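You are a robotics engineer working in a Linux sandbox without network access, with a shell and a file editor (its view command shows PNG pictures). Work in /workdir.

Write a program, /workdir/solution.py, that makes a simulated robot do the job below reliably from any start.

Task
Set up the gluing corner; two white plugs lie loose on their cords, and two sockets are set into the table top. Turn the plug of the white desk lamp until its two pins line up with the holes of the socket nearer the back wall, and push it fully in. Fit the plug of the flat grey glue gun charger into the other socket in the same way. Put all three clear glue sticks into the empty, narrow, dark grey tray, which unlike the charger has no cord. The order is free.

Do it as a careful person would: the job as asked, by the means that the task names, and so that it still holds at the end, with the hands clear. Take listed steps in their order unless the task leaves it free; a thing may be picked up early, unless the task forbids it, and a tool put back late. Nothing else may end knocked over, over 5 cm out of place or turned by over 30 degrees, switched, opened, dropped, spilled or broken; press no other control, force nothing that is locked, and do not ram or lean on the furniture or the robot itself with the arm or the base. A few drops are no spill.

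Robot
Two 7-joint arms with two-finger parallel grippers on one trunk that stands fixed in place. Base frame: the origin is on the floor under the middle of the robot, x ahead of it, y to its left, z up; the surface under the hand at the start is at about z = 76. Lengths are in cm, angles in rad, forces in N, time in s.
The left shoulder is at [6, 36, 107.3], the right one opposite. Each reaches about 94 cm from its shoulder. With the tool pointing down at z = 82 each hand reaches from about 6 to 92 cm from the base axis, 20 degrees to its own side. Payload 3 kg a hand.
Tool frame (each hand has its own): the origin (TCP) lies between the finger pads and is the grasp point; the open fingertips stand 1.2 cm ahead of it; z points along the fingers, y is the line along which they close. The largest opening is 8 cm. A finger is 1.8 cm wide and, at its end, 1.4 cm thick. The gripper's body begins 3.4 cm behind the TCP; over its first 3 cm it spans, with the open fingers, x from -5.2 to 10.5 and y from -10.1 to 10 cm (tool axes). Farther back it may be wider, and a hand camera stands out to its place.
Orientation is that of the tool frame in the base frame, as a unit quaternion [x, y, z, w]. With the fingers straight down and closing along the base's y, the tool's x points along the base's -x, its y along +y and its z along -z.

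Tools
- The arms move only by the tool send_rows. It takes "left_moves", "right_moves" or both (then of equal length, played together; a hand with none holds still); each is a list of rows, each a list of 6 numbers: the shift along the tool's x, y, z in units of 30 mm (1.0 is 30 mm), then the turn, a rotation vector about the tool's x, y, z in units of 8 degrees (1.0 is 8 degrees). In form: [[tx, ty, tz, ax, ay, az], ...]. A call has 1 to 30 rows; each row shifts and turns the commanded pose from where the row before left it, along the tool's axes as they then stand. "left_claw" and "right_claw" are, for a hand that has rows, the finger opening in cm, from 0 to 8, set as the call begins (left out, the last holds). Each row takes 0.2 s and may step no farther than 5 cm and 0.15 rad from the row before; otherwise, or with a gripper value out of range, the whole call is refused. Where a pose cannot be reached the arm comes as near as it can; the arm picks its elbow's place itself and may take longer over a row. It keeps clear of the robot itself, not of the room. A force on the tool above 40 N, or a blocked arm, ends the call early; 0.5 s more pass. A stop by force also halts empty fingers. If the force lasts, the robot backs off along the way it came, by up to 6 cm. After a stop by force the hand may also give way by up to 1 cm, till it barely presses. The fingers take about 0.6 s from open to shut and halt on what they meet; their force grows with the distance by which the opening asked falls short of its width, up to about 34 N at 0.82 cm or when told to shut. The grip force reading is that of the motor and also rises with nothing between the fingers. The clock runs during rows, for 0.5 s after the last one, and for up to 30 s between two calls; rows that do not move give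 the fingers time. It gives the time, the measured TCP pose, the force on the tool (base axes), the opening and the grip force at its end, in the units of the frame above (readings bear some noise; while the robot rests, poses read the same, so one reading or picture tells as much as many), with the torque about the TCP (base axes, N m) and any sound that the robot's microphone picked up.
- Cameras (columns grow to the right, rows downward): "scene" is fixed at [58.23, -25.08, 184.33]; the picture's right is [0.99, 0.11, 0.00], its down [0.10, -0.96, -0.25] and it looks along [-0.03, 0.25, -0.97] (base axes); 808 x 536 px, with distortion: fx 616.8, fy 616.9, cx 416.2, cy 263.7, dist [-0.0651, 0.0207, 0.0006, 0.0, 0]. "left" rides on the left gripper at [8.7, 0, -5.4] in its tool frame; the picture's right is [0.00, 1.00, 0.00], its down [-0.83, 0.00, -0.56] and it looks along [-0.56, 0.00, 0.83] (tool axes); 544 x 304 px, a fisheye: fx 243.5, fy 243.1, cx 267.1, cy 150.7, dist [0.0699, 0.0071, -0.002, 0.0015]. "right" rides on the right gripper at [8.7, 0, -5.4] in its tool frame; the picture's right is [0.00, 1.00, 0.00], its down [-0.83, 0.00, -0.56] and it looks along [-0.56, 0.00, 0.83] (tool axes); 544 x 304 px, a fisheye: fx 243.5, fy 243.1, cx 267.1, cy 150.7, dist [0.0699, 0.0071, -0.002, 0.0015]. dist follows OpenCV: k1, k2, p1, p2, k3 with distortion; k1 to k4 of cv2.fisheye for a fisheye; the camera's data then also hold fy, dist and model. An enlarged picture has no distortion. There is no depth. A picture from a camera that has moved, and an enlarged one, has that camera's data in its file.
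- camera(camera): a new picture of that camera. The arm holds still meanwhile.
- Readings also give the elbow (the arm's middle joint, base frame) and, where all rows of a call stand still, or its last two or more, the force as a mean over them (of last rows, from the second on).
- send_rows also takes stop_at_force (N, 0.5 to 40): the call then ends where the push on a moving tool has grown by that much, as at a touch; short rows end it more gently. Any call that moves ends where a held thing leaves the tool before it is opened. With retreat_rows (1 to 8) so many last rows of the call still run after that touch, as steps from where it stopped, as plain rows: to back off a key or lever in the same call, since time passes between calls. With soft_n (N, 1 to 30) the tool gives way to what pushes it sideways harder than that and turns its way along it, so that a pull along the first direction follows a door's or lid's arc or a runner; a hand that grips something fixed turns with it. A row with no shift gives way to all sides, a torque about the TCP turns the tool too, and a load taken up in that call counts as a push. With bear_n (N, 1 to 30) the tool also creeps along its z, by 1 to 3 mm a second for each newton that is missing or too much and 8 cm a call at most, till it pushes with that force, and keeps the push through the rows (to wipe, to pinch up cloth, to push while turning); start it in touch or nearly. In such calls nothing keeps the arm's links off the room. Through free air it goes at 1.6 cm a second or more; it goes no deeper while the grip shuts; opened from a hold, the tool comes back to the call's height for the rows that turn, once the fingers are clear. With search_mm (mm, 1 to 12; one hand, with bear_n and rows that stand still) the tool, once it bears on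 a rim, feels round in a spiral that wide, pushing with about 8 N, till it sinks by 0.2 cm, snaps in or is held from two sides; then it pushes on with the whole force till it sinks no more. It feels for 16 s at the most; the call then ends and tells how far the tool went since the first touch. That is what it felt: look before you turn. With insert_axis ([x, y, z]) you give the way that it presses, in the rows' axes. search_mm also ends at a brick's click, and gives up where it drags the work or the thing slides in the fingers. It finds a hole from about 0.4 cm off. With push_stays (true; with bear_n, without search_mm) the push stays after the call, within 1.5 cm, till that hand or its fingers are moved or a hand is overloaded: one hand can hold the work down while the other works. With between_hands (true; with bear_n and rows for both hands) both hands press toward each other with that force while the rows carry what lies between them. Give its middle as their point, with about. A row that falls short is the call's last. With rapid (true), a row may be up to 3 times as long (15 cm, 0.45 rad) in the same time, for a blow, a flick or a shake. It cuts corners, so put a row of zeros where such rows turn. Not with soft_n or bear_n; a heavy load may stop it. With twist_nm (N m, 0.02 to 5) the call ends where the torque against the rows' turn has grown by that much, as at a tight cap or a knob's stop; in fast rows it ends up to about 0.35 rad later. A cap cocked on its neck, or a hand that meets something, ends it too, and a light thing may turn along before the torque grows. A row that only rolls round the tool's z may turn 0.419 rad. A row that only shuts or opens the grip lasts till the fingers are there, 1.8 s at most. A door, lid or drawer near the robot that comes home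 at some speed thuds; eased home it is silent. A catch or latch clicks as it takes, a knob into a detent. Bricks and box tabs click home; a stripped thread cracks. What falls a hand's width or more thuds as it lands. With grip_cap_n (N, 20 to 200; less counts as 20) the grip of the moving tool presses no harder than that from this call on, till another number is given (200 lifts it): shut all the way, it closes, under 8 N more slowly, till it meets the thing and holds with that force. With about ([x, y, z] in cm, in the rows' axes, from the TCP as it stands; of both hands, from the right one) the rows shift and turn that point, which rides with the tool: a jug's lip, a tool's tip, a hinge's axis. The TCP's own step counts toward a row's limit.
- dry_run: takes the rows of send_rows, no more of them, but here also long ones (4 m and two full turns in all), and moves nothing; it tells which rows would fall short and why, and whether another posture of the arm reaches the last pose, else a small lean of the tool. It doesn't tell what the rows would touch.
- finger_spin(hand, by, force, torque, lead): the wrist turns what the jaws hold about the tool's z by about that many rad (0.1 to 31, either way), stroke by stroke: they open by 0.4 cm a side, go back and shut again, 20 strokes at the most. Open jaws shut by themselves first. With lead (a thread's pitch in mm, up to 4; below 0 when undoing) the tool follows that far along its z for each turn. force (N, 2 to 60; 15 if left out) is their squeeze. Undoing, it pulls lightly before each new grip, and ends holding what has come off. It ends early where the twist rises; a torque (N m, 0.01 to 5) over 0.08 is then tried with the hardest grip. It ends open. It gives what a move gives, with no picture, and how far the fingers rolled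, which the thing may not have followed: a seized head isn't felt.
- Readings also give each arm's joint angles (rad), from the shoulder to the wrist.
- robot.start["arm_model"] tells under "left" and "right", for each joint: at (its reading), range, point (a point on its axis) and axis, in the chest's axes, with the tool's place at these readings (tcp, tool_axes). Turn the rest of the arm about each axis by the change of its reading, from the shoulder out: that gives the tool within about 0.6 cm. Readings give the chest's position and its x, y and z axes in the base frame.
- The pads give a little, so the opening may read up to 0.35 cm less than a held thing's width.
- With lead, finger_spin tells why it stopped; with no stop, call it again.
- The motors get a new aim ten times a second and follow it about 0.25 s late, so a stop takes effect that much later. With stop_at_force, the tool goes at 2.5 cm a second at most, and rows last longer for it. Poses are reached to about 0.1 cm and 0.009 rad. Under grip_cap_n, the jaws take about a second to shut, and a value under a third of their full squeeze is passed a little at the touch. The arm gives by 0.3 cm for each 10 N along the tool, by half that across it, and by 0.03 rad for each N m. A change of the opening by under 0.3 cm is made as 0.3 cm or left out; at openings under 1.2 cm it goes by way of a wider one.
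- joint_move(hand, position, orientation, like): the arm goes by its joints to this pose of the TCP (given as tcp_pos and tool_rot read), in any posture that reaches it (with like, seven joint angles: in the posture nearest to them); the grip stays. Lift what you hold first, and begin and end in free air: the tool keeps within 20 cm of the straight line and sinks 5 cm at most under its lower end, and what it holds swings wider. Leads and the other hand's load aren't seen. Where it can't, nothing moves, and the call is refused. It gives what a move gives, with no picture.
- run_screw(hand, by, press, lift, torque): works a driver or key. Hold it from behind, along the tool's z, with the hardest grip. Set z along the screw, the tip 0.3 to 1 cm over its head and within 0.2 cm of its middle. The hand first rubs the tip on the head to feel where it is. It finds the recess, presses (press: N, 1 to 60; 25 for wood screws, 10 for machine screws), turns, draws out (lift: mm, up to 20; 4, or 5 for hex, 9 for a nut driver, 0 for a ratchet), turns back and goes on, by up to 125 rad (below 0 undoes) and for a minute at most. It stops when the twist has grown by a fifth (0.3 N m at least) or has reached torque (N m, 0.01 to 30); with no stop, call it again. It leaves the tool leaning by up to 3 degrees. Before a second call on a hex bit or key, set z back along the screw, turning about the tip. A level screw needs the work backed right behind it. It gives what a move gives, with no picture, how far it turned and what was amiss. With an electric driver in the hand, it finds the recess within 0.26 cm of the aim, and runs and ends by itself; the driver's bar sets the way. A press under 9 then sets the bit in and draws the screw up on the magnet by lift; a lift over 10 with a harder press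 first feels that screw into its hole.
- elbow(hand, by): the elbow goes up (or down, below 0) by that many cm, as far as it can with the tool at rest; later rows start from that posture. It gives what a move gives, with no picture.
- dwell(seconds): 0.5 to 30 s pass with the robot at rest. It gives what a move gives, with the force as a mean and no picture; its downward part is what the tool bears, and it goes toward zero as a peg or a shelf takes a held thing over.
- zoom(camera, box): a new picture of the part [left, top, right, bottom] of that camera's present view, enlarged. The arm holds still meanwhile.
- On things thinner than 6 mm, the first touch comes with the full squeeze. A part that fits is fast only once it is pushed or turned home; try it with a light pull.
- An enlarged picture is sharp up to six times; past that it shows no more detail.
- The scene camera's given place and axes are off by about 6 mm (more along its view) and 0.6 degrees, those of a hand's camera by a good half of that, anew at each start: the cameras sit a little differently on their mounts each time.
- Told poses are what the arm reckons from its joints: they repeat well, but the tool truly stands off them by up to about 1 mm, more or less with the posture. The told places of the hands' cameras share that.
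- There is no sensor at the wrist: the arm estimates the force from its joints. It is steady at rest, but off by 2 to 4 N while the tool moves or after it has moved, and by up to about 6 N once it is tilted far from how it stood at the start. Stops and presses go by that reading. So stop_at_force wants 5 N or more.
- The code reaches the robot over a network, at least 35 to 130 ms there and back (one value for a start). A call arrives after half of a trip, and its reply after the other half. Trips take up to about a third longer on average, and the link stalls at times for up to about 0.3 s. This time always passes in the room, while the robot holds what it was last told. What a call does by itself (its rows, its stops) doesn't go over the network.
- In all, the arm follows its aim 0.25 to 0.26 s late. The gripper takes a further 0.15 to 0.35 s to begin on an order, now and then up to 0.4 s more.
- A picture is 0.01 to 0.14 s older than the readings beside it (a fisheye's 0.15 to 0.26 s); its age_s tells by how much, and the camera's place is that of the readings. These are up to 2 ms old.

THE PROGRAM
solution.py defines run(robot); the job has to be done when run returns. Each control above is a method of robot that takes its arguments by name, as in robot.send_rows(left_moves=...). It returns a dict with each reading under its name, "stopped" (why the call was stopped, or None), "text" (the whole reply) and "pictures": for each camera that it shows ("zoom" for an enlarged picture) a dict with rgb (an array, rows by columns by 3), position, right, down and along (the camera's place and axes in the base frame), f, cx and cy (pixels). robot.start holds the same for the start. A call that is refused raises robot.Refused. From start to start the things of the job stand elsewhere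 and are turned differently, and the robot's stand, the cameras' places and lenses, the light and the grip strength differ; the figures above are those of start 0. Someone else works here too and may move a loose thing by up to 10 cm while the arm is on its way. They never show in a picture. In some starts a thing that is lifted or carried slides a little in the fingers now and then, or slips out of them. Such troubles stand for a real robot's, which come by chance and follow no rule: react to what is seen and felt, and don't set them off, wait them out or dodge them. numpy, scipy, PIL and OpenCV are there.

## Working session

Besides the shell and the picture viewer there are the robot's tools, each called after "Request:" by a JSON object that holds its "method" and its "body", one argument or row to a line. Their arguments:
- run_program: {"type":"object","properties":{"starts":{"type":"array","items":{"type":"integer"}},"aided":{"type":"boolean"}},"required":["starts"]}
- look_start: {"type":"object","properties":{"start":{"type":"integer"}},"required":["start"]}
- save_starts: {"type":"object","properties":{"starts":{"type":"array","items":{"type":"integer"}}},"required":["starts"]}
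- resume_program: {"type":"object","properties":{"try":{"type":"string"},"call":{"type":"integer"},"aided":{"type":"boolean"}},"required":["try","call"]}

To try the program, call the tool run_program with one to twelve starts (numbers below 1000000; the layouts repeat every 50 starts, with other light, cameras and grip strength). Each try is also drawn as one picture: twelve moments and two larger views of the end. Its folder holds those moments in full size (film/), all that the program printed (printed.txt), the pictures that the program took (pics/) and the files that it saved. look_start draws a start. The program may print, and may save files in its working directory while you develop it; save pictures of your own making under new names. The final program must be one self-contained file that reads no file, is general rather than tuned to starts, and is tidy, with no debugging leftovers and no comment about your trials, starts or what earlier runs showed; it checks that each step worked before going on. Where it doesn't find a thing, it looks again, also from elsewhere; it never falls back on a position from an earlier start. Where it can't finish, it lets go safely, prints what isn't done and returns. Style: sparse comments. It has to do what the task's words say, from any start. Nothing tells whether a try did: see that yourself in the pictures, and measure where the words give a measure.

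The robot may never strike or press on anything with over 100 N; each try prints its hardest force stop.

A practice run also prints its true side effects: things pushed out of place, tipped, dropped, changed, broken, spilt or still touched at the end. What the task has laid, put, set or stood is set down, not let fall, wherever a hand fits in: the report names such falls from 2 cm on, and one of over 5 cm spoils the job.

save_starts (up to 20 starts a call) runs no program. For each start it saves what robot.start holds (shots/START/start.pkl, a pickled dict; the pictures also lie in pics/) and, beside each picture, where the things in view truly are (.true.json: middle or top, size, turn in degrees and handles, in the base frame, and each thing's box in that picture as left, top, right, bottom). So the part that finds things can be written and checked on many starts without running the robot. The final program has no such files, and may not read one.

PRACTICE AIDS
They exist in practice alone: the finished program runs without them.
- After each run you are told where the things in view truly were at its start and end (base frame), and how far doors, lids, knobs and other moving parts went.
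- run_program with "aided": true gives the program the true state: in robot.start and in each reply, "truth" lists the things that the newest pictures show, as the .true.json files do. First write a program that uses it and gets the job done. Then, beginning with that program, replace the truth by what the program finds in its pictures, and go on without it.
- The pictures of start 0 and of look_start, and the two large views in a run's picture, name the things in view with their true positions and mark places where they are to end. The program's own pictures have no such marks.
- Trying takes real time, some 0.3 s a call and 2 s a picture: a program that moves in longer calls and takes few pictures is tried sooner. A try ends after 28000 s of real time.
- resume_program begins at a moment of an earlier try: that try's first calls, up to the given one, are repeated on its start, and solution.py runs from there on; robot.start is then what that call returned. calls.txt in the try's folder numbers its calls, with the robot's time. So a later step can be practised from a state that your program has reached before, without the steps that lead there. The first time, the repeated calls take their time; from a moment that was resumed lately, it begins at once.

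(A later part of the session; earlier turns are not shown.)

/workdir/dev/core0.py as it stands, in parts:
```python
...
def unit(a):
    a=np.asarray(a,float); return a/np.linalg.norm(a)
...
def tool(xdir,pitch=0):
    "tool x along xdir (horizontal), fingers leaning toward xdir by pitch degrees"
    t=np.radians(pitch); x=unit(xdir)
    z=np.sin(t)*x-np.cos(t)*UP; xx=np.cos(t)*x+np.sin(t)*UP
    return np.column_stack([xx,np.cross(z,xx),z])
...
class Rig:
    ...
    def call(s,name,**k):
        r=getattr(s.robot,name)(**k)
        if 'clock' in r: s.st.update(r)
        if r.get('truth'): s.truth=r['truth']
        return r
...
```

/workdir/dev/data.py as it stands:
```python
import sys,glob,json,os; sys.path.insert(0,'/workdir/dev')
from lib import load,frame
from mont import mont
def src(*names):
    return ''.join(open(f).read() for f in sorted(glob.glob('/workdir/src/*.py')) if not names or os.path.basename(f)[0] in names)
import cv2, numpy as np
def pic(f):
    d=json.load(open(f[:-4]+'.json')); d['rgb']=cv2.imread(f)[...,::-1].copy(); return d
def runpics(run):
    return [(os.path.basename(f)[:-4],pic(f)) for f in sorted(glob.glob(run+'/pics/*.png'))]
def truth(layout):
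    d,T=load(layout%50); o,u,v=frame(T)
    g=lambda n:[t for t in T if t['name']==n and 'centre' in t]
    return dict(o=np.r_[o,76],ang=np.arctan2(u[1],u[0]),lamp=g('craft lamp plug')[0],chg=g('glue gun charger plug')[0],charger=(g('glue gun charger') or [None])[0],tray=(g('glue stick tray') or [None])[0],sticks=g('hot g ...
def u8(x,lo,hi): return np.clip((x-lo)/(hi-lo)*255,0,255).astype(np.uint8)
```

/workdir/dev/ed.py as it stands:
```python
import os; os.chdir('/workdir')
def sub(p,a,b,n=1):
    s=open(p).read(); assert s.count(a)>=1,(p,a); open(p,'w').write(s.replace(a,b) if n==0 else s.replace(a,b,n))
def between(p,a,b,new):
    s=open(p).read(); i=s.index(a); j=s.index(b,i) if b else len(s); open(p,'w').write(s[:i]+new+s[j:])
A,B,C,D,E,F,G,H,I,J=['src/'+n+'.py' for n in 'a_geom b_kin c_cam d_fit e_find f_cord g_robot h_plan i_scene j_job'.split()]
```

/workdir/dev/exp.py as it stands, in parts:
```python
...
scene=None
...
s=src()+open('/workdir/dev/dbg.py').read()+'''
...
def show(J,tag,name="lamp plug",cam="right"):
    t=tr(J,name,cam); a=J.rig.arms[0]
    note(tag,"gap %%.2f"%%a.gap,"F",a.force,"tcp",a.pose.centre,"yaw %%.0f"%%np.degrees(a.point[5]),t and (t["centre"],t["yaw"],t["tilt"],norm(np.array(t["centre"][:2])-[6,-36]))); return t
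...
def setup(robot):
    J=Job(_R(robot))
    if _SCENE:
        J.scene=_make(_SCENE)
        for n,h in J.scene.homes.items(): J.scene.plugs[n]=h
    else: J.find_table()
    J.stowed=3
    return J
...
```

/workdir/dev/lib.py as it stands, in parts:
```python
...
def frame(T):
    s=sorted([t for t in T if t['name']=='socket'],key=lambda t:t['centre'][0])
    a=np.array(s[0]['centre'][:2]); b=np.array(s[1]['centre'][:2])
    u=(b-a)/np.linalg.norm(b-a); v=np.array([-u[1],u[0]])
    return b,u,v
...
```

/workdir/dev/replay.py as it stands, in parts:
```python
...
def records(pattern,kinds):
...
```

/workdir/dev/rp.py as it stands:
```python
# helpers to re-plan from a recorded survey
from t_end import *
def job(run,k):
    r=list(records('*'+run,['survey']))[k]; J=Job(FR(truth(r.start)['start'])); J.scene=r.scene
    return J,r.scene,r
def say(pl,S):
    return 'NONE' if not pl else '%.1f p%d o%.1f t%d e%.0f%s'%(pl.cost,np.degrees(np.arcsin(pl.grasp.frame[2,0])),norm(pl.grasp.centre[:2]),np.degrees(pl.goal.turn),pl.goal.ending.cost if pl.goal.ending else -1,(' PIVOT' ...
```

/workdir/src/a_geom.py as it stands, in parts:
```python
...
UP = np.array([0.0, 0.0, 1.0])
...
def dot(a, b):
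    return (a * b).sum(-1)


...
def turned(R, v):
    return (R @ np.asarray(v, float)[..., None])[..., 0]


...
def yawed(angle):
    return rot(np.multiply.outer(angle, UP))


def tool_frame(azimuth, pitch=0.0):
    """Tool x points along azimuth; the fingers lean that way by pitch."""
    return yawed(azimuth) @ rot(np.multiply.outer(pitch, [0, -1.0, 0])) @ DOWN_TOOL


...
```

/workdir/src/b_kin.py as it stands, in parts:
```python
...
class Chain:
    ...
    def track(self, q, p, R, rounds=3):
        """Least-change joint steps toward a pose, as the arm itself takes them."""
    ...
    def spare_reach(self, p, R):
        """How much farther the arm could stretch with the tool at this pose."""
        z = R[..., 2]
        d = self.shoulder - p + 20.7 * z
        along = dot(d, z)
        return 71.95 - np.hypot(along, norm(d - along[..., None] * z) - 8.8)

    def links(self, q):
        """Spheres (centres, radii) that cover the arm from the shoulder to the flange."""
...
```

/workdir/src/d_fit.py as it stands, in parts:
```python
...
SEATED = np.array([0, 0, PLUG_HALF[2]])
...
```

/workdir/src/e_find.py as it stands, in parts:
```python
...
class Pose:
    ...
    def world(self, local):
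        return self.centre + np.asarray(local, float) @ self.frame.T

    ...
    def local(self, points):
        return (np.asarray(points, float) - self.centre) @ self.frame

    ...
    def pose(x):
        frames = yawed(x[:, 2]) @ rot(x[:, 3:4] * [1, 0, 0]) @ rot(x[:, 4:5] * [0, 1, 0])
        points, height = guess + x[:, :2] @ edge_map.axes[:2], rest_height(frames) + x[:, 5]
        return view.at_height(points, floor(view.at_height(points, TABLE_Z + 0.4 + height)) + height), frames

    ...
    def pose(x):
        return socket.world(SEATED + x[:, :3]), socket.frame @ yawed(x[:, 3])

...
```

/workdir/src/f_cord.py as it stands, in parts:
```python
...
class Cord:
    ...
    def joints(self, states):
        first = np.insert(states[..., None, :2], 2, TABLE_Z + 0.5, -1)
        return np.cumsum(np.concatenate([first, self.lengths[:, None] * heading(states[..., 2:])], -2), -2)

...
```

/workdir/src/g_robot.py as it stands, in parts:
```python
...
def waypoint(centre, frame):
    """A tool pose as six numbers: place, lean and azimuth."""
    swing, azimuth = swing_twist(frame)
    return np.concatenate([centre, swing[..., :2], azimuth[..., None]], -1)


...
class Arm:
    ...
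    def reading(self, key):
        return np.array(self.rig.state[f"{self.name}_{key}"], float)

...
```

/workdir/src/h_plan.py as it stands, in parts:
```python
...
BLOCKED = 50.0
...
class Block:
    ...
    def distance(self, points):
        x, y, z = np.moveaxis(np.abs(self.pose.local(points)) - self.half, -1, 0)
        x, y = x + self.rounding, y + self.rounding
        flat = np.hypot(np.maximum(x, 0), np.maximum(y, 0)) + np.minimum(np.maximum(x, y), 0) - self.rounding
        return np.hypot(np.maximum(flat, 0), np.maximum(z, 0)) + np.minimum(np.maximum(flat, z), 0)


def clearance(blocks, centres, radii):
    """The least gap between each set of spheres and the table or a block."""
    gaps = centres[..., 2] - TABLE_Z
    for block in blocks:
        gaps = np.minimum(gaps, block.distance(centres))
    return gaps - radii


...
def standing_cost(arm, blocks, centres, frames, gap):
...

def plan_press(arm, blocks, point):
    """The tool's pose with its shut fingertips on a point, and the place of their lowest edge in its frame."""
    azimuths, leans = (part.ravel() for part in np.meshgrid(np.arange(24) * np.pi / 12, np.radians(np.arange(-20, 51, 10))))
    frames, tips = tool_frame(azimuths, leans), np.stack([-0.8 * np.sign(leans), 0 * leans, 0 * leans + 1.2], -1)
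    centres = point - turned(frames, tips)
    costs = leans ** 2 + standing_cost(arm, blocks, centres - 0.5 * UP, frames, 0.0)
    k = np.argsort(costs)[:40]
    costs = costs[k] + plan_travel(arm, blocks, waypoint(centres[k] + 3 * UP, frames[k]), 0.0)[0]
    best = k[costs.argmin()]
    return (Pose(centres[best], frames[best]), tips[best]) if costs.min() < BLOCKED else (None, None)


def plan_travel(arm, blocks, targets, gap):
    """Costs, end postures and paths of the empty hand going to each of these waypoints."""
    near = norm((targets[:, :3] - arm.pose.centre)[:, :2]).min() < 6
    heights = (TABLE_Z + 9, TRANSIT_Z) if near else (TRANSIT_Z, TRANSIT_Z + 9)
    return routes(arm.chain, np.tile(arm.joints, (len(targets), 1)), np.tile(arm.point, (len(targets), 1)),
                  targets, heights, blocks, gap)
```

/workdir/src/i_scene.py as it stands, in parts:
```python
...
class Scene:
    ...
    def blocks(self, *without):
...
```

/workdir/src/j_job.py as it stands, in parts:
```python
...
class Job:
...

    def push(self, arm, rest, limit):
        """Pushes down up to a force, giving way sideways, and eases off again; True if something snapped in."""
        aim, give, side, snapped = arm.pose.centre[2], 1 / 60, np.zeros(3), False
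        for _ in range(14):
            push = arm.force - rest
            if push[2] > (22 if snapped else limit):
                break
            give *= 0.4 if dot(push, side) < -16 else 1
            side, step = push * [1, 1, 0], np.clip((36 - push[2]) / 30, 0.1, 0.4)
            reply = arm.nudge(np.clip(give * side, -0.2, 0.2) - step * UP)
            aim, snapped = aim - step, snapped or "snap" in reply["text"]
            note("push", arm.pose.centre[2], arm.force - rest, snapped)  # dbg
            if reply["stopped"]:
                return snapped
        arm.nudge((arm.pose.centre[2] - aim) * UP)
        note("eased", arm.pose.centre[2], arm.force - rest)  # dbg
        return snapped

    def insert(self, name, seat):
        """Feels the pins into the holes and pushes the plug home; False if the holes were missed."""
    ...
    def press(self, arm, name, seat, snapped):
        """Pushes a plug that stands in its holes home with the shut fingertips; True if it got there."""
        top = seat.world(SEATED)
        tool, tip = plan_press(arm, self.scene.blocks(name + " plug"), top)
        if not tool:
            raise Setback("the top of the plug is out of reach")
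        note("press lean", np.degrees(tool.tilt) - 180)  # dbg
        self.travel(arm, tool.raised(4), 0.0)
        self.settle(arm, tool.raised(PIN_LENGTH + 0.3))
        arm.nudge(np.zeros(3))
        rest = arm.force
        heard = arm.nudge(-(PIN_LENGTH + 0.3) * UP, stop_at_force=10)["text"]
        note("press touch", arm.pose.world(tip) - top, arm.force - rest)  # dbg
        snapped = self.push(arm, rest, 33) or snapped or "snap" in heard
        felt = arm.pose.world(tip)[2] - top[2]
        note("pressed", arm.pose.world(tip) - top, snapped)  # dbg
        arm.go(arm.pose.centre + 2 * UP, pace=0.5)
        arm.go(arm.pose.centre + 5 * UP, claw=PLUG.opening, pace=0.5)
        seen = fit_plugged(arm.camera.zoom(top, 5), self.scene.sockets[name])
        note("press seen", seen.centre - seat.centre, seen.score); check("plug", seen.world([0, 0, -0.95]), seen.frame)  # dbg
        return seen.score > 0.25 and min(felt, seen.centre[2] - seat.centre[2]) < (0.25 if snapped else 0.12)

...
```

View /workdir/dev/a.png

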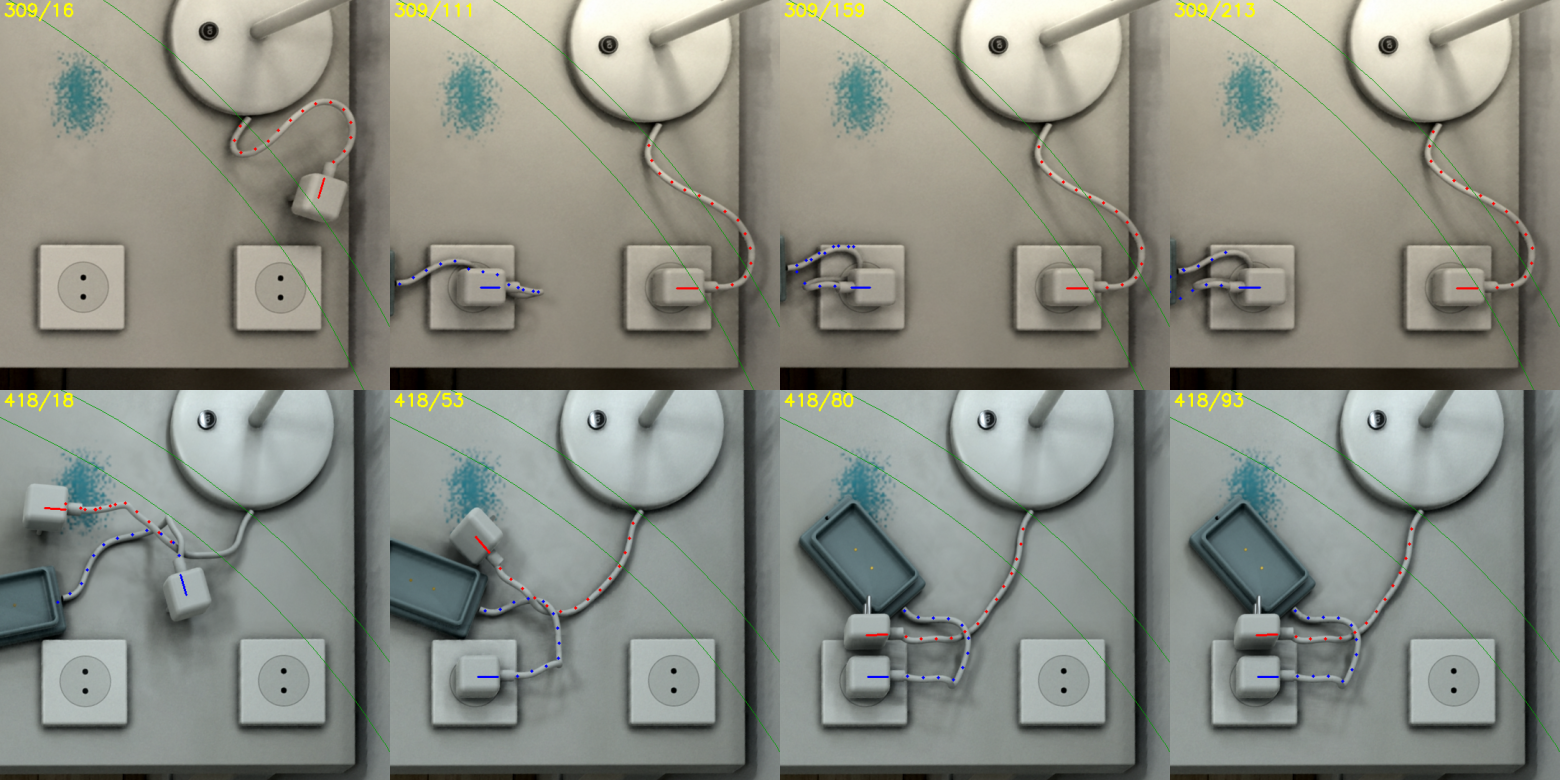

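```bash
cd /workdir && grep -v "text:" runs/031_start449/log.txt | awk -F'[][ ]' '$2>=18 && $2<=48' | cut -c1-170; echo; grep -v "text:" runs/031_start418/log.txt | awk -F'[][ ]' '$2>=53 && $2<=80' | cut -c1-200
```

```text
[18 12s] plugs (((-18.00 22.00) 1.01 -3.20 -12.50 21.00 18.50) ((-24.00 8.00) 1.01 -12.50 -1.60 20.50 19.00))
[18 12s]       TRUTH craft lamp plug err [0.08 0.10 -0.01] z 78.00 yaw err -0.42 tilt 23.32 true 24
[18 12s]       TRUTH glue gun charger plug err [-0.05 0.11 0.12] z 78.10 yaw err 0.85 tilt 3.03 true 1
[18 12s] STEP lamp
[18 12s] endings 5.39 ((177 5.39 5.39 [-8.85 10.93]) (-183 33.18 33.18 [-8.85 10.93]) (-3 19.12 19.12 [-8.85 10.93]) (357 32.18 32.03 [-16.45 9.50]))
[18 12s] plan right 21.54 grasp [0.00 1.50 0.32] 0.00 skew 0.00 goal [-6.39 0.00 1.99] turn 176.44
[18 12s] travel right [77.75 3.62 86.76] 1.60
[20 31s] plug seen [-0.03 0.03 0.03] 0.54 22.06
[20 31s]       TRUTH craft lamp plug err [0.04 0.15 0.01] z 78.00 yaw err 0.54 tilt 22.06 true 24
[20 31s] plan right 19.90 grasp [0.00 1.50 0.32] 0.00 skew 0.00 goal [-6.39 0.00 1.99] turn 176.00
[24 37s] held [1.51 -0.04 0.30] was [1.48 -0.05 0.28] [0.28 -0.40 -0.69] 0.56
[24 37s]       TRUTH craft lamp plug err [0.02 0.05 -0.01] z 78.00 yaw err -1.06 tilt 22.46 true 24
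[26 39s] held [1.53 -0.01 0.29] was [1.51 -0.04 0.30] [-0.39 -1.52 0.00] 0.54
[26 39s]       TRUTH craft lamp plug err [-0.03 0.08 0.02] z 80.50 yaw err -0.95 tilt 23.73 true 24
[26 39s] carry cost 15.16 0.39 turn 175.37
[26 39s] pivot tilt 28.65 via [nan nan nan]
[29 50s] held [1.49 0.03 0.35] was [1.53 -0.01 0.29] [-0.12 0.17 1.02] 0.57
[29 50s]       TRUTH craft lamp plug err [0.01 0.04 -0.02] z 80.10 yaw err 0.15 tilt 29.13 true 29
[31 54s] pivoted [-15.74 -2.06 5.90] [-0.37 0.03 -0.04] lean [30.75 33.68] rel [0.37 -46.38 -0.18]
[34 57s] held [0.68 0.00 1.27] was [0.77 0.02 1.32] [0.29 1.53 0.60] 0.53
[34 57s]       TRUTH craft lamp plug err [0.03 0.06 -0.07] z 81.10 yaw err -0.74 tilt 13.24 true 18
[34 57s] carry cost 6.63 3.37 turn 0.26
[34 57s] seat tilt 5.16 via [nan nan nan]
[36 60s] socket seen [-0.31 0.04 0.00] 0.32 0.55
[36 60s]       TRUTH socket err [-0.23 0.04 1.10] z 75.80
[37 60s] held [0.65 -0.05 1.28] was [0.68 0.00 1.27] [-0.50 -0.09 -0.47] 0.49
[37 60s]       TRUTH craft lamp plug err [0.10 0.01 -0.09] z 82.20 yaw err -0.54 tilt 5.20 true 1
[39 62s] held [0.56 -0.02 1.29] was [0.65 -0.05 1.28] [0.28 -3.05 0.20] 0.50
[39 62s]       TRUTH craft lamp plug err [0.01 0.01 -0.07] z 80.50 yaw err -0.35 tilt 1.99 true 1
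[42 67s]    stopped: stopped in row 7 (right hand): the force on the tool changed by as much as was asked; the commanded pose now l
[42 67s] touch 0.65 [-0.30 -0.76 -0.27]
[43 68s] push 79.65 [-0.49 -1.23 2.42] False
[44 70s] push 79.48 [-8.13 -2.67 7.26] False
[45 71s]    stopped: stopped in row 3 (right hand): the arm was blocked (forearm on something outside); the commanded pose is now t
[45 71s] push 79.41 [1.20 -3.56 3.13] False
[46 71s] held [0.67 -0.02 1.27] was [0.56 -0.02 1.29] [0.24 0.56 -0.33] 0.59
[46 71s]       TRUTH craft lamp plug err [-0.01 -0.05 -0.05] z 78.30 yaw err -0.31 tilt 4.75 true 2
[46 71s] end 0.80 [1.20 -3.56 3.13] False
[48 74s] SETBACK the top of the plug is out of reach

[53 71s] plugs (((-19.00 0.00) 1.00 -4.30 3.50 21.50 17.50) ((-20.00 14.00) 0.78 -4.30 -12.40 20.50 18.00) ((4.00 31.00) 0.59 -21.50 -102.10 20.00 19.50) ((4.00 -7.00) 0.58 -37.10 -69.30 21.50 17.50))
[53 71s]       TRUTH craft lamp plug err [0.48 -0.07 -0.32] z 78.10 yaw err -4.75 tilt 65.43 true 57
[53 71s]       TRUTH glue gun charger plug err [0.14 -0.07 -0.05] z 77.20 yaw err -0.21 tilt 0.00 true 1
[53 71s] STEP lamp
[53 71s] endings 0.68 ((61 0.68 0.68 [-9.83 6.80]) (-299 31.41 31.41 [-9.83 6.80]) (-119 33.17 33.17 [-9.83 6.80]) (241 12.26 12.26 [-9.83 6.80]))
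[53 71s] travel right [76.04 -16.75 90.17] 0.43
[55 91s] plug seen [-0.20 0.03 0.36] 0.50 58.50
[55 91s]       TRUTH craft lamp plug err [0.22 0.02 -0.06] z 78.10 yaw err -0.79 tilt 58.50 true 57
[55 91s] tug [-16.74 10.65 1.50] [3.37 -9.41 0.00] 7.81 160.00
[55 91s] travel right [82.00 -19.30 85.40] 0.25
[60 105s] pinch 2.60 0.00
[60 105s]       TRUTH craft lamp plug err [-0.37 -0.16 0.07] z 78.10
[64 109s] pinch 0.90 0.48
[64 109s]       TRUTH craft lamp plug err [0.13 -0.76 0.37] z 77.80
[68 115s] tugged 0.48
[68 115s]       TRUTH craft lamp plug err [4.63 8.74 -1.43] z 79.60 yaw err 135.00 tilt 0.00 true 113
[76 123s] lamps (((-3.40 24.60 -0.90) 175 0.85) ((-29.40 -22.40 11.10) -68 0.52))
[79 123s] boxes (2.02 0.81 1.79) (0.99 1.46 0.80)
[80 123s] plugs (((-19.00 0.00) 1.00 -4.90 8.80 22.00 17.50) ((-20.00 3.00) 0.74 -7.90 -8.00 19.50 18.00) ((4.00 -7.00) 0.59 -34.80 -51.60 21.50 18.00) ((4.00 31.00) 0.59 -21.60 -91.70 14.00 14.00))
[80 123s]       TRUTH craft lamp plug err [-1.16 -0.97 0.35] z 78.90 yaw err -117.58 tilt 15.71 true 92
[80 123s]       TRUTH glue gun charger plug err [0.14 -0.07 -0.05] z 77.20 yaw err -0.21 tilt 0.00 true 1
[80 123s] STEP lamp
[80 123s] endings 0.99 ((-2 0.99 0.99 [-10.03 1.62]) (358 53.60 53.24 [-11.26 6.50]) (178 5.99 5.99 [-10.03 1.62]) (-182 34.11 34.11 [-10.03 1.62]))
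[80 123s] plan right 11.54 grasp [0.00 1.50 0.32] -10.00 skew -22.00 goal [0.00 0.00 1.20] turn -1.68
[80 123s] travel right [73.40 -21.63 87.49] 0.36
```

```bash
cd /workdir && ls runs/031_start449/ runs/031_start449/film | head -30; sed -n 40,48p runs/031_start449/calls.txt | cut -c1-250; cat src/b_kin.py; grep "^\[45" runs/031_start449/log.txt
```

```text
runs/031_start449/:
calls.txt
dump.pkl
film
film.png
log.txt
pics
printed.txt
solution.py

runs/031_start449/film:
00_0s.png
01_13s.png
02_53s.png
03_71s.png
04_108s.png
05_138s.png
06_186s.png
07_231s.png
08_280s.png
09_334s.png
10_389s.png
11_462s.png
40 63.9 s send_rows
41 65.0 s send_rows
42 67.0 s send_rows
43 68.4 s send_rows
44 69.8 s send_rows
45 70.9 s send_rows
46 71.0 s zoom
47 73.0 s send_rows
48 74.4 s send_rows
# ---------------------------------------------------------------- arm model

class Chain:
    """Kinematics of one arm, for whole batches of postures."""

    def __init__(self, model, chest):
        self.zero = np.array(model["at"])
        self.low, self.high = np.array(model["range"]).T
        self.points = np.array(model["point"]) + chest
        self.axes = unit(model["axis"])
        self.tcp = np.array(model["tcp"]) + chest
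        self.frame = Rotation.from_matrix(np.array(model["tool_axes"]).T).as_matrix()
        self.shoulder = self.points[1]
        cross = np.cross(self.axes[:, None], np.eye(3)).transpose(0, 2, 1)
        self.cross, self.cross2 = cross, cross @ cross

    def forward(self, q):
        R, t = np.tile(np.eye(3), (len(q), 1, 1)), np.zeros((len(q), 3))
        sin, cos = np.sin(q - self.zero), np.cos(q - self.zero)
        points, axes = [], []
        for i in range(7):
            points.append(R @ self.points[i] + t)
            axes.append(R @ self.axes[i])
            R = R @ (np.eye(3) + sin[:, i, None, None] * self.cross[i]
                     + (1 - cos[:, i, None, None]) * self.cross2[i])
            t = points[-1] - R @ self.points[i]
        return R @ self.tcp + t, R @ self.frame, np.stack(points, 1), np.stack(axes, 1)

    def track(self, q, p, R, rounds=3):
        """Least-change joint steps toward a pose, as the arm itself takes them."""
        low, high = self.low + 0.03, self.high - 0.03
        low[3] = 0.47
        for k in range(rounds + 1):
            now_p, now_R, points, axes = self.forward(q)
            slip = np.cross(now_R, R, axis=1).sum(2) / 2
            error = np.concatenate([(p - now_p) / 100, slip], 1)
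            if k == rounds:
                return q, np.maximum(norm(p - now_p), 20 * norm(slip))
            J = inv(np.concatenate([np.cross(axes, now_p[:, None] - points) / 100, axes], 2))
            for _ in range(2):
                solved = np.linalg.solve(J @ inv(J) + 2e-5 * np.eye(6), error[..., None])
                step = (inv(J) @ solved)[..., 0]
                free = ((q > low) | (step > 0)) & ((q < high) | (step < 0))
                if free.all():
                    break
                J = J * free[:, None]
            step *= np.minimum(1, 0.25 / (np.abs(step).max(1, keepdims=True) + 1e-9))
            q = np.clip(q + step, low, high)

    def overturn(self, wrist):
        """How far these angles of the last joint lie beyond its range."""
        return np.maximum(self.low[6] - wrist, wrist - self.high[6])

    def spare_reach(self, p, R):
        """How much farther the arm could stretch with the tool at this pose."""
        z = R[..., 2]
        d = self.shoulder - p + 20.7 * z
        along = dot(d, z)
        return 71.95 - np.hypot(along, norm(d - along[..., None] * z) - 8.8)

    def links(self, q):
        """Spheres (centres, radii) that cover the arm from the shoulder to the flange."""
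        p, R, points, axes = self.forward(q)
        shoulder, upper, elbow, wrist = (points[:, i] for i in (1, 2, 3, 5))
        fore = axes[:, 4] * np.sign(dot(axes[:, 4], wrist - elbow))[:, None]
        side, z = axes[:, 5], R[..., 2]
        balls = [(shoulder + f * (upper - shoulder), 6.5) for f in (0.3, 0.55, 0.8)]
        balls += [(elbow + s * axes[:, 3], 6.2) for s in (-5, 0, 5)]
        balls += [(wrist - s * fore, 5.8) for s in (32, 27, 22)]
        balls += [(wrist - s * fore + 8 * side, r) for s, r in ((19, 3.6), (14, 3.4), (9, 3.8), (4, 4.4))]
        balls += [(wrist + s * side, 5.0) for s in (0, 4, 7.5)]
        balls += [(p - s * z, 4.7) for s in (13, 16.5, 20.7, 24.5)]
        return np.stack([c for c, _ in balls], 1), np.array([r for _, r in balls])


def hand_spheres(gap):
    """Spheres (centres in the tool frame, radii) that cover the hand, its camera and fingers."""
    balls = [(x, y, z, 1.2) for y in (-9, -6.8, -4.5, -2.2, 0, 2.2, 4.5, 6.8, 9)
             for z, w in ((-4.7, 0.8), (-7.2, 1.0), (-9.5, 1.6)) for x in (-w, w)]
    balls += [(x, y, z, 0.6) for x in (-4.7, -3.2) for y in (-1.4, 0, 1.4) for z in (-5.0, -6.4, -7.8)]
    balls += [(9.1, 0, -6.7, 2.2), (6.3, 0, -8.3, 1.0), (-4.6, 4.6, -12.6, 2.8), (-4.6, -4.6, -12.6, 1.0)]
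    body = len(balls)
    for s in (-1, 1):
        balls += [(x, s * (gap / 2 + y), z, 0.4) for x in (-0.5, 0.5) for y in (0.4, 1.0) for z in (0.8, 0)]
        balls += [(0, s * (gap / 2 + y), z, r) for y, z, r in ((1.2, -1.2, 0.95), (1.8, -2.5, 1.05))]
    balls = np.array(balls)
    return balls[:, :3], balls[:, 3], body


[45 71s]    stopped: stopped in row 3 (right hand): the arm was blocked (forearm on something outside); the commanded pose is now t
[45 71s]    text: the right forearm leant on something, up to 32 N
[45 71s] push 79.41 [1.20 -3.56 3.13] False
```

View /workdir/runs/031_start449/film.png

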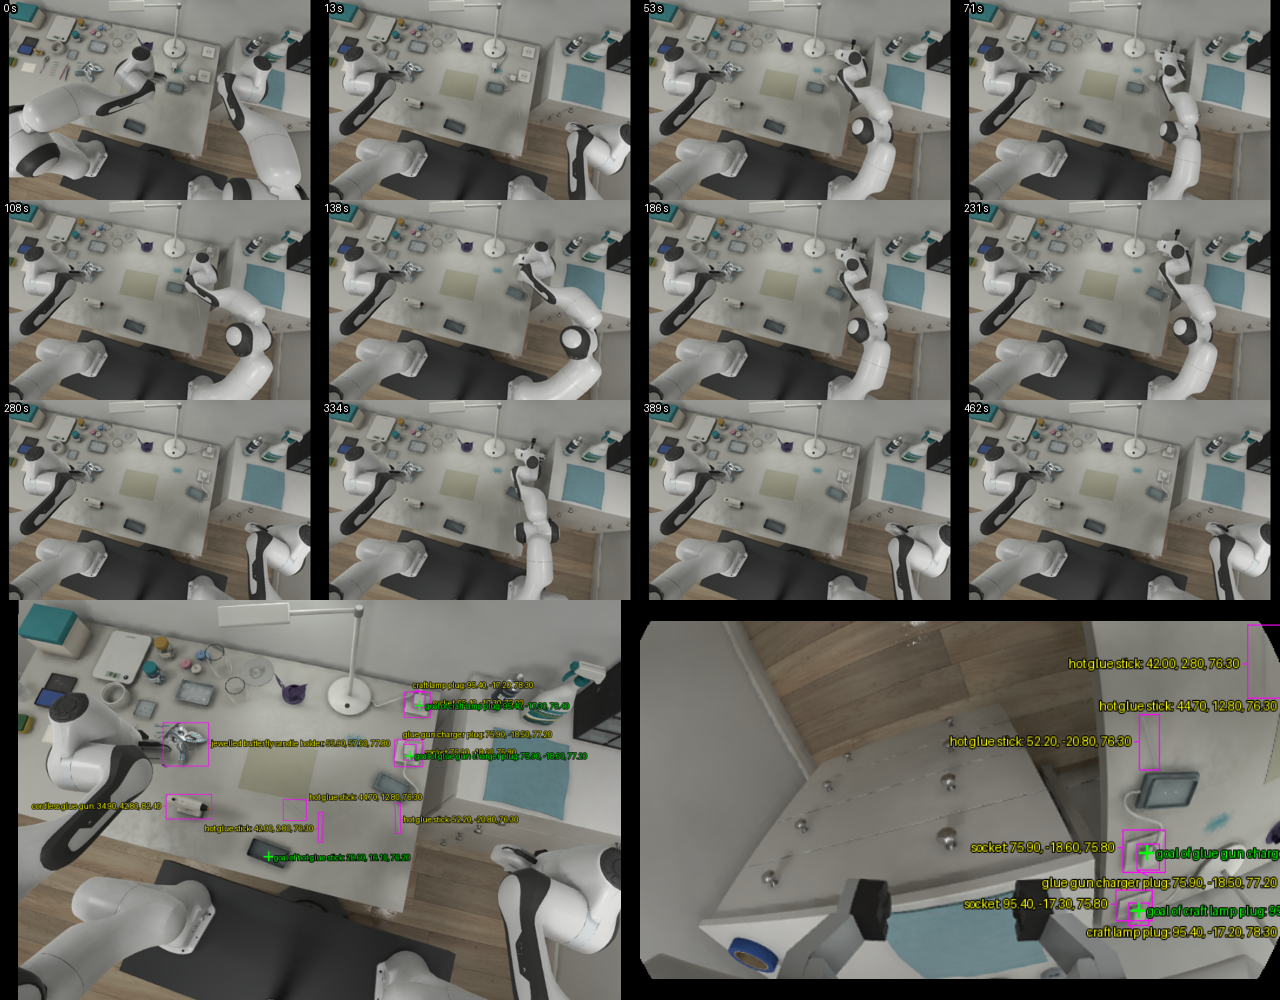

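```bash
cd /workdir && cat dev/exp.py; cat > dev/e8.py <<'E'
def run(robot):
    J = setup(robot); arm = J.rig.arms[0]
    def say(tag):
        c, r = arm.chain.links(arm.joints[None])
        print(tag, arm.joints.round(2), arm.reading("elbow"), arm.pose.centre, clearance(J.scene.blocks("lamp plug"), c, r).round(1))
    say("at")
    for by in (5, 30, 30):
        r = J.rig.call("elbow", hand="right", by=by); print(r["text"][:300].replace("\n", " | "), r["clock"])
        say("elbow")
E
python3 dev/exp.py dev/e8.py 031_start449 0
```

```text
# exp.py SCRIPT [RUN SURVEY_INDEX]: experiment build; embeds the arm model, cameras and a recorded scene
import sys,glob,pickle,base64; sys.path.insert(0,'/workdir/dev')
from data import *
st=truth(0)['start']
keep={'arm_model':st['arm_model'],'chest position':st['chest position']}
scene=None
if len(sys.argv)>2:
    run=glob.glob('/workdir/runs/*'+sys.argv[2])[-1]; R=[]
    with open(run+'/dump.pkl','rb') as f:
        try:
            while True: R.append(pickle.load(f))
        except EOFError: pass
    scene=[r for r in R if r[0]=='survey'][int(sys.argv[3])][3][1]['scene']
s=src()+open('/workdir/dev/dbg.py').read()+'''
import pickle,base64
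_KEEP,_SCENE=pickle.loads(base64.b64decode(%r))
def _make(x):
    t,v=x
    if t=='pose': return Pose(*v)
    if t=='scene':
        o=Scene(_make(v['table'])); vars(o).update({k:_make(w) for k,w in v.items()}); return o
    if t=='dict': return {k:_make(w) for k,w in v.items()}
    if t=='list': return [_make(w) for w in v]
    return v
def tr(J,name,cam="right"):
    J.rig.call("camera",camera=cam)
    t=[t for t in _S["truth"] if t["name"].endswith(name) and "centre" in t]
    return t[0] if t else None
def show(J,tag,name="lamp plug",cam="right"):
    t=tr(J,name,cam); a=J.rig.arms[0]
    note(tag,"gap %%.2f"%%a.gap,"F",a.force,"tcp",a.pose.centre,"yaw %%.0f"%%np.degrees(a.point[5]),t and (t["centre"],t["yaw"],t["tilt"],norm(np.array(t["centre"][:2])-[6,-36]))); return t
class _R:
    def __init__(s,robot):
        s.robot=robot; s.start={**robot.start,**robot.dwell(seconds=0.5),**_KEEP}
        s.start['pictures']={c:robot.camera(camera=c)['pictures'][c] for c in('scene','left','right')}
    def __getattr__(s,k): return getattr(s.robot,k)
def setup(robot):
    J=Job(_R(robot))
    if _SCENE:
        J.scene=_make(_SCENE)
        for n,h in J.scene.homes.items(): J.scene.plugs[n]=h
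    else: J.find_table()
    J.stowed=3
    return J
''' % base64.b64encode(pickle.dumps((keep,scene)))+open(sys.argv[1]).read()
compile(s,'solution.py','exec'); open('/workdir/solution.py','w').write(s)
```

Request:
{"method": "resume_program", "body": {
  "try": "031_start449",
  "call": 38,
  "aided": true
}}

```text
start 449: the program ran to its end; ended at 67 s after 7 calls; force stops 0; side effects: task lamp plug is still touched; picture: runs/032_start449/film.png
truly, at the start (base frame, cm): glue gun charger plug middle [71.0, -11.3, 78.1], turned 175.0 degrees; socket middle [75.9, -18.6, 75.8], turned -86.0 degrees; craft lamp plug middle [76.8, 3.4, 78.0], turned -83.0 degrees; socket middle [95.4, -17.3, 75.8], turned -86.0 degrees; hot glue stick middle [42.0, 2.8, 76.3], turned 12.0 degrees; glue stick tray top [28.6, 16.1, 76.2], turned -93.0 degrees; hot glue stick middle [52.2, -20.8, 76.3], turned 21.0 degrees; hot glue stick middle [44.7, 12.8, 76.3], turned 66.0 degrees; silicone glue mat middle [56.9, 22.9, 76.1], turned -84.0 degrees; glue gun charger middle [61.8, -1.4, 77.0], turned -86.0 degrees; polishing cloth middle [75.9, -54.8, 88.3], its own corners [[62.3, -42.5, 88.3], [63.4, -67.5, 88.3], [88.7, -66.5, 88.3], [87.5, -41.6, 88.4]], 100% lying open; glue gun charger cord middle [67.0, -7.0, 79.1]; spray paint button middle [95.3, -40.4, 104.4], slid to -0.0 (shut 0.0, open 0.2); silver spray paint middle [95.3, -40.4, 95.8], turned -86.0 degrees; glue stick tray middle [28.6, 16.1, 76.9], turned -93.0 degrees; lamp arm middle [83.7, 28.7, 117.2], turned to -60.0 degrees (shut -60.0, open 60.0)
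truly, at the end (base frame, cm): glue gun charger plug middle [71.0, -11.3, 78.1], turned 175.0 degrees; socket middle [75.9, -18.6, 75.8], turned -86.0 degrees; craft lamp plug middle [94.9, -17.2, 80.6], turned 94.0 degrees; socket middle [95.4, -17.3, 75.8], turned -86.0 degrees; hot glue stick middle [42.0, 2.8, 76.3], turned 12.0 degrees; glue stick tray top [28.6, 16.1, 76.2], turned -93.0 degrees; hot glue stick middle [52.2, -20.8, 76.3], turned 21.0 degrees; hot glue stick middle [44.7, 12.8, 76.3], turned 66.0 degrees; craft lamp cord middle [94.2, -9.7, 79.2]; glue gun switch middle [34.7, 46.5, 89.1], slid to 0.0 (shut 0.0, open 0.7); cordless glue gun middle [34.9, 42.8, 82.4], turned -86.0 degrees; craft lamp middle [90.9, 7.4, 95.9], turned -85.0 degrees; lamp key middle [86.1, 7.0, 78.0], slid to -0.0 (shut 0.0, open 0.2); silver spray paint middle [95.3, -40.4, 95.8], turned -86.0 degrees; glue gun charger cord middle [67.0, -7.0, 79.1]; spray paint button middle [95.3, -40.4, 104.4], slid to -0.0 (shut 0.0, open 0.2)
truly, parts that move: spray paint button slides from 0 (shut) to 2 (open) mm: -0 at the start, -0 to -0 on the way, -0 at the end; lamp arm turns from -60 (shut) to 60 (open) degrees: -60 at the start, -60 to -60 on the way, -60 at the end; lamp key slides from 0 (shut) to 2 (open) mm: -0 at the start, -0 to -0 on the way, -0 at the end; glue gun trigger slides from 0 (shut) to 8 (open) mm: -0 at the start, -0 to -0 on the way, -0 at the end; glue gun switch slides from 0 (shut) to 7 (open) mm: 0 at the start, 0 to 0 on the way, 0 at the end
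at [ 0.03  1.43  0.31  0.72 -1.23  0.21 -2.17] [ 38.3 -32.6 103.9] [ 93.47 -17.3   81.7 ] [[26.1 27.2 28.3 18.7 19.7 21.6 15.7 11.6  8.1  7.9  6.7  6.5  6.7  2.6
   4.5  4.1  8.5 10.3 11.  12. ]]
clock: 64.7 | left_tcp_pos: [40.0, 48.05, 105.97] | left_tool_rot: [-0.131, 0.991, -0.001, 0.001] | left_ft_force: [-2.5, 1.4, 0.2] | left_wrist_torque: [-0.21, -0.26, 0.18] | left_finger_gap: 8.0 | left_gripper_force: 0.1 | left_joint angles: [-0.042, -0.6, -0.281, 2.656, -0.178, 1.07, 0.072] | left_elbow: [-5.39, 64.7
elbow [ 0.1   1.41  0.12  0.74 -0.98  0.15 -2.23] [ 38.19 -31.61 104.4 ] [ 93.51 -17.24  81.78] [[26.4 27.6 28.9 19.3 20.1 21.8 16.4 12.3  8.8  9.4  8.1  7.7  6.9  2.8
   5.   3.9  8.5 10.2 11.  12. ]]
clock: 65.8 | left_tcp_pos: [40.02, 48.0, 105.98] | left_tool_rot: [-0.131, 0.991, -0.001, 0.001] | left_ft_force: [-2.1, 0.3, 1.9] | left_wrist_torque: [-0.17, -0.21, 0.18] | left_finger_gap: 8.0 | left_gripper_force: 0.1 | left_joint angles: [-0.042, -0.599, -0.281, 2.656, -0.178, 1.07, 0.072] | left_elbow: [-5.3 65.8
elbow [ 0.18  1.39 -0.04  0.78 -0.74  0.1  -2.32] [ 38.09 -30.6  104.9 ] [ 93.49 -17.33  81.76] [[26.5 28.  29.4 20.  20.7 22.3 17.2 13.1  9.6 11.1  9.8  9.1  6.1  3.2
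   5.8  3.8  8.6 10.3 11.  12. ]]
clock: 66.7 | left_tcp_pos: [40.02, 48.0, 105.98] | left_tool_rot: [-0.131, 0.991, -0.001, 0.001] | left_ft_force: [-2.2, 0.4, 2.0] | left_wrist_torque: [-0.19, -0.21, 0.17] | left_finger_gap: 8.0 | left_gripper_force: 0.0 | left_joint angles: [-0.042, -0.599, -0.281, 2.656, -0.178, 1.07, 0.072] | left_elbow: [-5.3 66.7
elbow [ 0.18  1.39 -0.04  0.78 -0.74  0.1  -2.32] [ 38.09 -30.6  104.9 ] [ 93.49 -17.34  81.75] [[26.5 28.  29.4 20.  20.7 22.3 17.2 13.1  9.6 11.1  9.8  9.1  6.1  3.2
   5.8  3.8  8.6 10.3 11.  12. ]]
```

```bash
cd /workdir/dev && cat > t4.py <<'E'
from rp import *
J,S,r=job('031_start449',0); arm=J.rig.arms[0]; ch=arm.chain
q=np.array([[ 0.03 , 1.43  ,0.31 , 0.72, -1.23 , 0.21, -2.17]])
H=[r for r in records('031_start449',['held']) if 37<=r.n<=46]
for h in H[1:]:
    for _ in range(5): q,e=ch.track(q,h.tool.centre[None],h.tool.frame[None])
    c,rad=ch.links(q); print(h.n,q,e,h.tool.centre,np.degrees(h.tool.tilt), ch.spare_reach(h.tool.centre,h.tool.frame))
    for i in range(8,17):
        d=[b.distance(c[0,i])-rad[i] for b in S.blocks('lamp plug')]; print(i,c[0,i],S.table.local(c[0,i]),np.argmin(d),'%.1f'%min(d))
E
python3 t4.py; grep "TRUTH glue gun charger plug" ../runs/031_start449/log.txt | head -3
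```

```text
39 [[ 0.03  1.43  0.32  0.71 -1.22  0.22 -2.18]] [0.] [ 93.52 -17.29  81.74] 128.42444642898232 1.38342215930291
8 [ 56.47 -30.66 102.01] [-39.74 -11.02  25.11] 1 8.0
9 [ 54.58 -25.73  95.29] [-41.33  -5.99  18.39] 1 7.9
10 [ 58.72 -24.6   92.72] [-37.12  -5.11  15.82] 1 6.7
11 [ 62.87 -23.48  90.16] [-32.92  -4.23  13.26] 1 6.5
12 [ 67.01 -22.35  87.59] [-28.72  -3.35  10.69] 1 6.8
13 [ 74.69 -25.69  90.73] [-21.25  -7.14  13.83] 1 2.6
14 [ 72.5  -23.57  88.13] [-23.31  -4.89  11.23] 1 4.6
15 [ 70.59 -21.71  85.86] [-25.11  -2.92   8.96] 7 4.1
16 [ 83.35 -17.89  89.82] [-12.14   0.13  12.92] 7 8.6
46 [[ 0.06  1.6   0.34  0.49 -1.17  0.21 -2.26]] [0.] [ 93.8  -17.46  79.41] 126.2051822300045 0.45987757142540886
8 [ 55.41 -30.06  97.54] [-40.75 -10.36  20.64] 1 4.5
9 [ 54.03 -24.58  91.12] [-41.81  -4.81  14.22] 1 7.4
10 [ 58.31 -23.53  88.76] [-37.47  -4.02  11.86] 1 7.1
11 [ 62.59 -22.48  86.39] [-33.14  -3.22   9.49] 1 7.5
12 [ 66.87 -21.43  84.03] [-28.81  -2.43   7.13] 7 4.4
13 [ 74.24 -25.44  87.13] [-21.69  -6.86  10.23] 1 2.6
14 [ 72.27 -23.02  84.63] [-23.51  -4.33   7.73] 7 2.7
15 [ 70.54 -20.9   82.45] [-25.11  -2.11   5.55] 7 0.7
16 [ 83.33 -18.08  87.09] [-12.18  -0.06  10.19] 7 6.0
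[18 12s]       TRUTH glue gun charger plug err [-0.05 0.11 0.12] z 78.10 yaw err 0.85 tilt 3.03 true 1
[58 82s]       TRUTH glue gun charger plug err [-0.05 0.11 0.13] z 78.10 yaw err 0.79 tilt 2.65 true 1
[60 101s]       TRUTH glue gun charger plug err [0.06 0.01 -0.01] z 78.10 yaw err -0.38 tilt 0.25 true 1
```

View /workdir/runs/031_start449/film/03_71s.png

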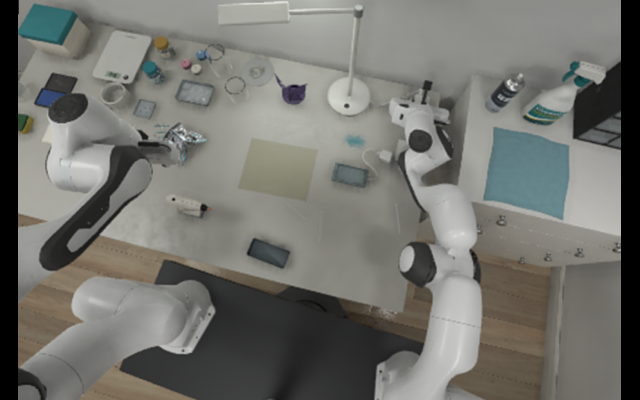

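```bash
cd /workdir && python3 - <<'E'
import sys; sys.path.insert(0,'dev')
from ed import *
between(H,"def plan_press(","def plan_travel(",'''def plan_press(arm, blocks, top):
    """The tool's pose with its shut fingertips on a plug's top, and the place of their lowest edge in its frame."""
    azimuths, leans, insets = (part.ravel() for part in np.meshgrid(
        np.arange(24) * np.pi / 12, np.radians(np.arange(-18, 49, 6)), (0, 0.5, 1.0, 1.4)))
    frames, tips = tool_frame(azimuths, leans), np.stack([-0.8 * np.sign(leans), 0 * leans, 0 * leans + 1.2], -1)
    centres = top + insets[:, None] * unit((arm.chain.shoulder - top) * [1, 1, 0]) - turned(frames, tips)
    costs = leans ** 2 + 4 * insets + standing_cost(arm, blocks, centres - 0.5 * UP, frames, 0.0)
    k = np.argsort(costs)[:60]
    costs = costs[k] + plan_travel(arm, blocks, waypoint(centres[k], frames[k]), 0.0)[0]
    best = k[costs.argmin()]
    return (Pose(centres[best], frames[best]), tips[best]) if costs.min() < BLOCKED else (None, None)


''')
sub(J,'''    def push(self, arm, rest, limit):
        """Pushes down up to a force, giving way sideways, and eases off again; True if something snapped in."""''','''    def push(self, arm, rest, limit, line=UP):
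        """Pushes down a line up to a force, giving way across it, and eases off again; True if something snapped in."""''')
sub(J,'''            give *= 0.4 if dot(push, side) < -16 else 1
            side, step = push * [1, 1, 0], np.clip((36 - push[2]) / 30, 0.1, 0.4)
''','''            before, side = side, push - line * push[2] / line[2]
            give *= 0.4 if dot(side, before) < -16 else 1
            step = np.clip((36 - push[2]) / 30, 0.1, 0.4)
''')
sub(J,'''self.push(arm, rest, 33) or snapped''','''self.push(arm, rest, 33, arm.pose.world(tip) - self.scene.sockets[name].centre + 0.5 * UP) or snapped''')
E
sed -n '/def plan_press/,/def plan_travel/p' src/h_plan.py | head -20
cat > dev/e8.py <<'E'
def run(robot):
    J = setup(robot); arm = J.rig.arms[0]; s = J.scene.sockets["lamp"]
    t = show(J, "before")
    seat = Pose(s.world(SEATED), yawed(np.radians(t["yaw"])), 1.0)
    print(J.press(arm, "lamp", seat, False))
E
python3 dev/exp.py dev/e8.py 031_start449 2
```

```text
def plan_press(arm, blocks, top):
    """The tool's pose with its shut fingertips on a plug's top, and the place of their lowest edge in its frame."""
    azimuths, leans, insets = (part.ravel() for part in np.meshgrid(
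        np.arange(24) * np.pi / 12, np.radians(np.arange(-18, 49, 6)), (0, 0.5, 1.0, 1.4)))
    frames, tips = tool_frame(azimuths, leans), np.stack([-0.8 * np.sign(leans), 0 * leans, 0 * leans + 1.2], -1)
    centres = top + insets[:, None] * unit((arm.chain.shoulder - top) * [1, 1, 0]) - turned(frames, tips)
    costs = leans ** 2 + 4 * insets + standing_cost(arm, blocks, centres - 0.5 * UP, frames, 0.0)
    k = np.argsort(costs)[:60]
    costs = costs[k] + plan_travel(arm, blocks, waypoint(centres[k], frames[k]), 0.0)[0]
    best = k[costs.argmin()]
    return (Pose(centres[best], frames[best]), tips[best]) if costs.min() < BLOCKED else (None, None)


def plan_travel(arm, blocks, targets, gap):
```

Request:
{"method": "resume_program", "body": {
  "try": "031_start449",
  "call": 121,
  "aided": true
}}

```text
start 449: the program ran to its end; ended at 226 s after 20 calls; force stops 0; side effects: none; picture: runs/033_start449/film.png
truly, at the start (base frame, cm): glue gun charger plug middle [71.0, -11.3, 78.1], turned 175.0 degrees; socket middle [75.9, -18.6, 75.8], turned -86.0 degrees; craft lamp plug middle [76.8, 3.4, 78.0], turned -83.0 degrees; socket middle [95.4, -17.3, 75.8], turned -86.0 degrees; hot glue stick middle [42.0, 2.8, 76.3], turned 12.0 degrees; glue stick tray top [28.6, 16.1, 76.2], turned -93.0 degrees; hot glue stick middle [52.2, -20.8, 76.3], turned 21.0 degrees; hot glue stick middle [44.7, 12.8, 76.3], turned 66.0 degrees; silicone glue mat middle [56.9, 22.9, 76.1], turned -84.0 degrees; glue gun charger middle [61.8, -1.4, 77.0], turned -86.0 degrees; polishing cloth middle [75.9, -54.8, 88.3], its own corners [[62.3, -42.5, 88.3], [63.4, -67.5, 88.3], [88.7, -66.5, 88.3], [87.5, -41.6, 88.4]], 100% lying open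; glue gun charger cord middle [67.0, -7.0, 79.1]; spray paint button middle [95.3, -40.4, 104.4], slid to -0.0 (shut 0.0, open 0.2); silver spray paint middle [95.3, -40.4, 95.8], turned -86.0 degrees; glue stick tray middle [28.6, 16.1, 76.9], turned -93.0 degrees; lamp arm middle [83.7, 28.7, 117.2], turned to -60.0 degrees (shut -60.0, open 60.0)
truly, at the end (base frame, cm): glue gun charger plug middle [75.9, -18.5, 77.2], turned -86.0 degrees; socket middle [75.9, -18.6, 75.8], turned -86.0 degrees; craft lamp plug middle [95.4, -17.3, 77.2], turned 94.0 degrees; socket middle [95.4, -17.3, 75.8], turned -86.0 degrees; hot glue stick middle [42.0, 2.8, 76.3], turned 12.0 degrees; glue stick tray top [28.6, 16.1, 76.2], turned -93.0 degrees; hot glue stick middle [52.2, -20.8, 76.3], turned 21.0 degrees; hot glue stick middle [44.7, 12.8, 76.3], turned 66.0 degrees; craft lamp cord middle [94.5, -9.9, 77.6]; glue gun switch middle [34.7, 46.5, 89.1], slid to 0.0 (shut 0.0, open 0.7); silver spray paint middle [95.3, -40.4, 95.8], turned -86.0 degrees; cordless glue gun middle [34.9, 42.8, 82.4], turned -86.0 degrees; craft lamp middle [91.0, 7.3, 95.9], turned -85.0 degrees; lamp key middle [86.2, 6.9, 78.0], slid to -0.0 (shut 0.0, open 0.2); spray paint button middle [95.3, -40.4, 104.4], slid to -0.0 (shut 0.0, open 0.2); glue gun charger cord middle [65.5, -21.1, 78.7]
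truly, parts that move: spray paint button slides from 0 (shut) to 2 (open) mm: -0 at the start, -0 to -0 on the way, -0 at the end; lamp arm turns from -60 (shut) to 60 (open) degrees: -60 at the start, -60 to -60 on the way, -60 at the end; glue gun switch slides from 0 (shut) to 7 (open) mm: 0 at the start, 0 to 0 on the way, 0 at the end; lamp key slides from 0 (shut) to 2 (open) mm: -0 at the start, -0 to -0 on the way, -0 at the end; tweezers leg turns from 0 (shut) to 4 (open) degrees: -0 at the start, -0 to -0 on the way, -0 at the end
True
```

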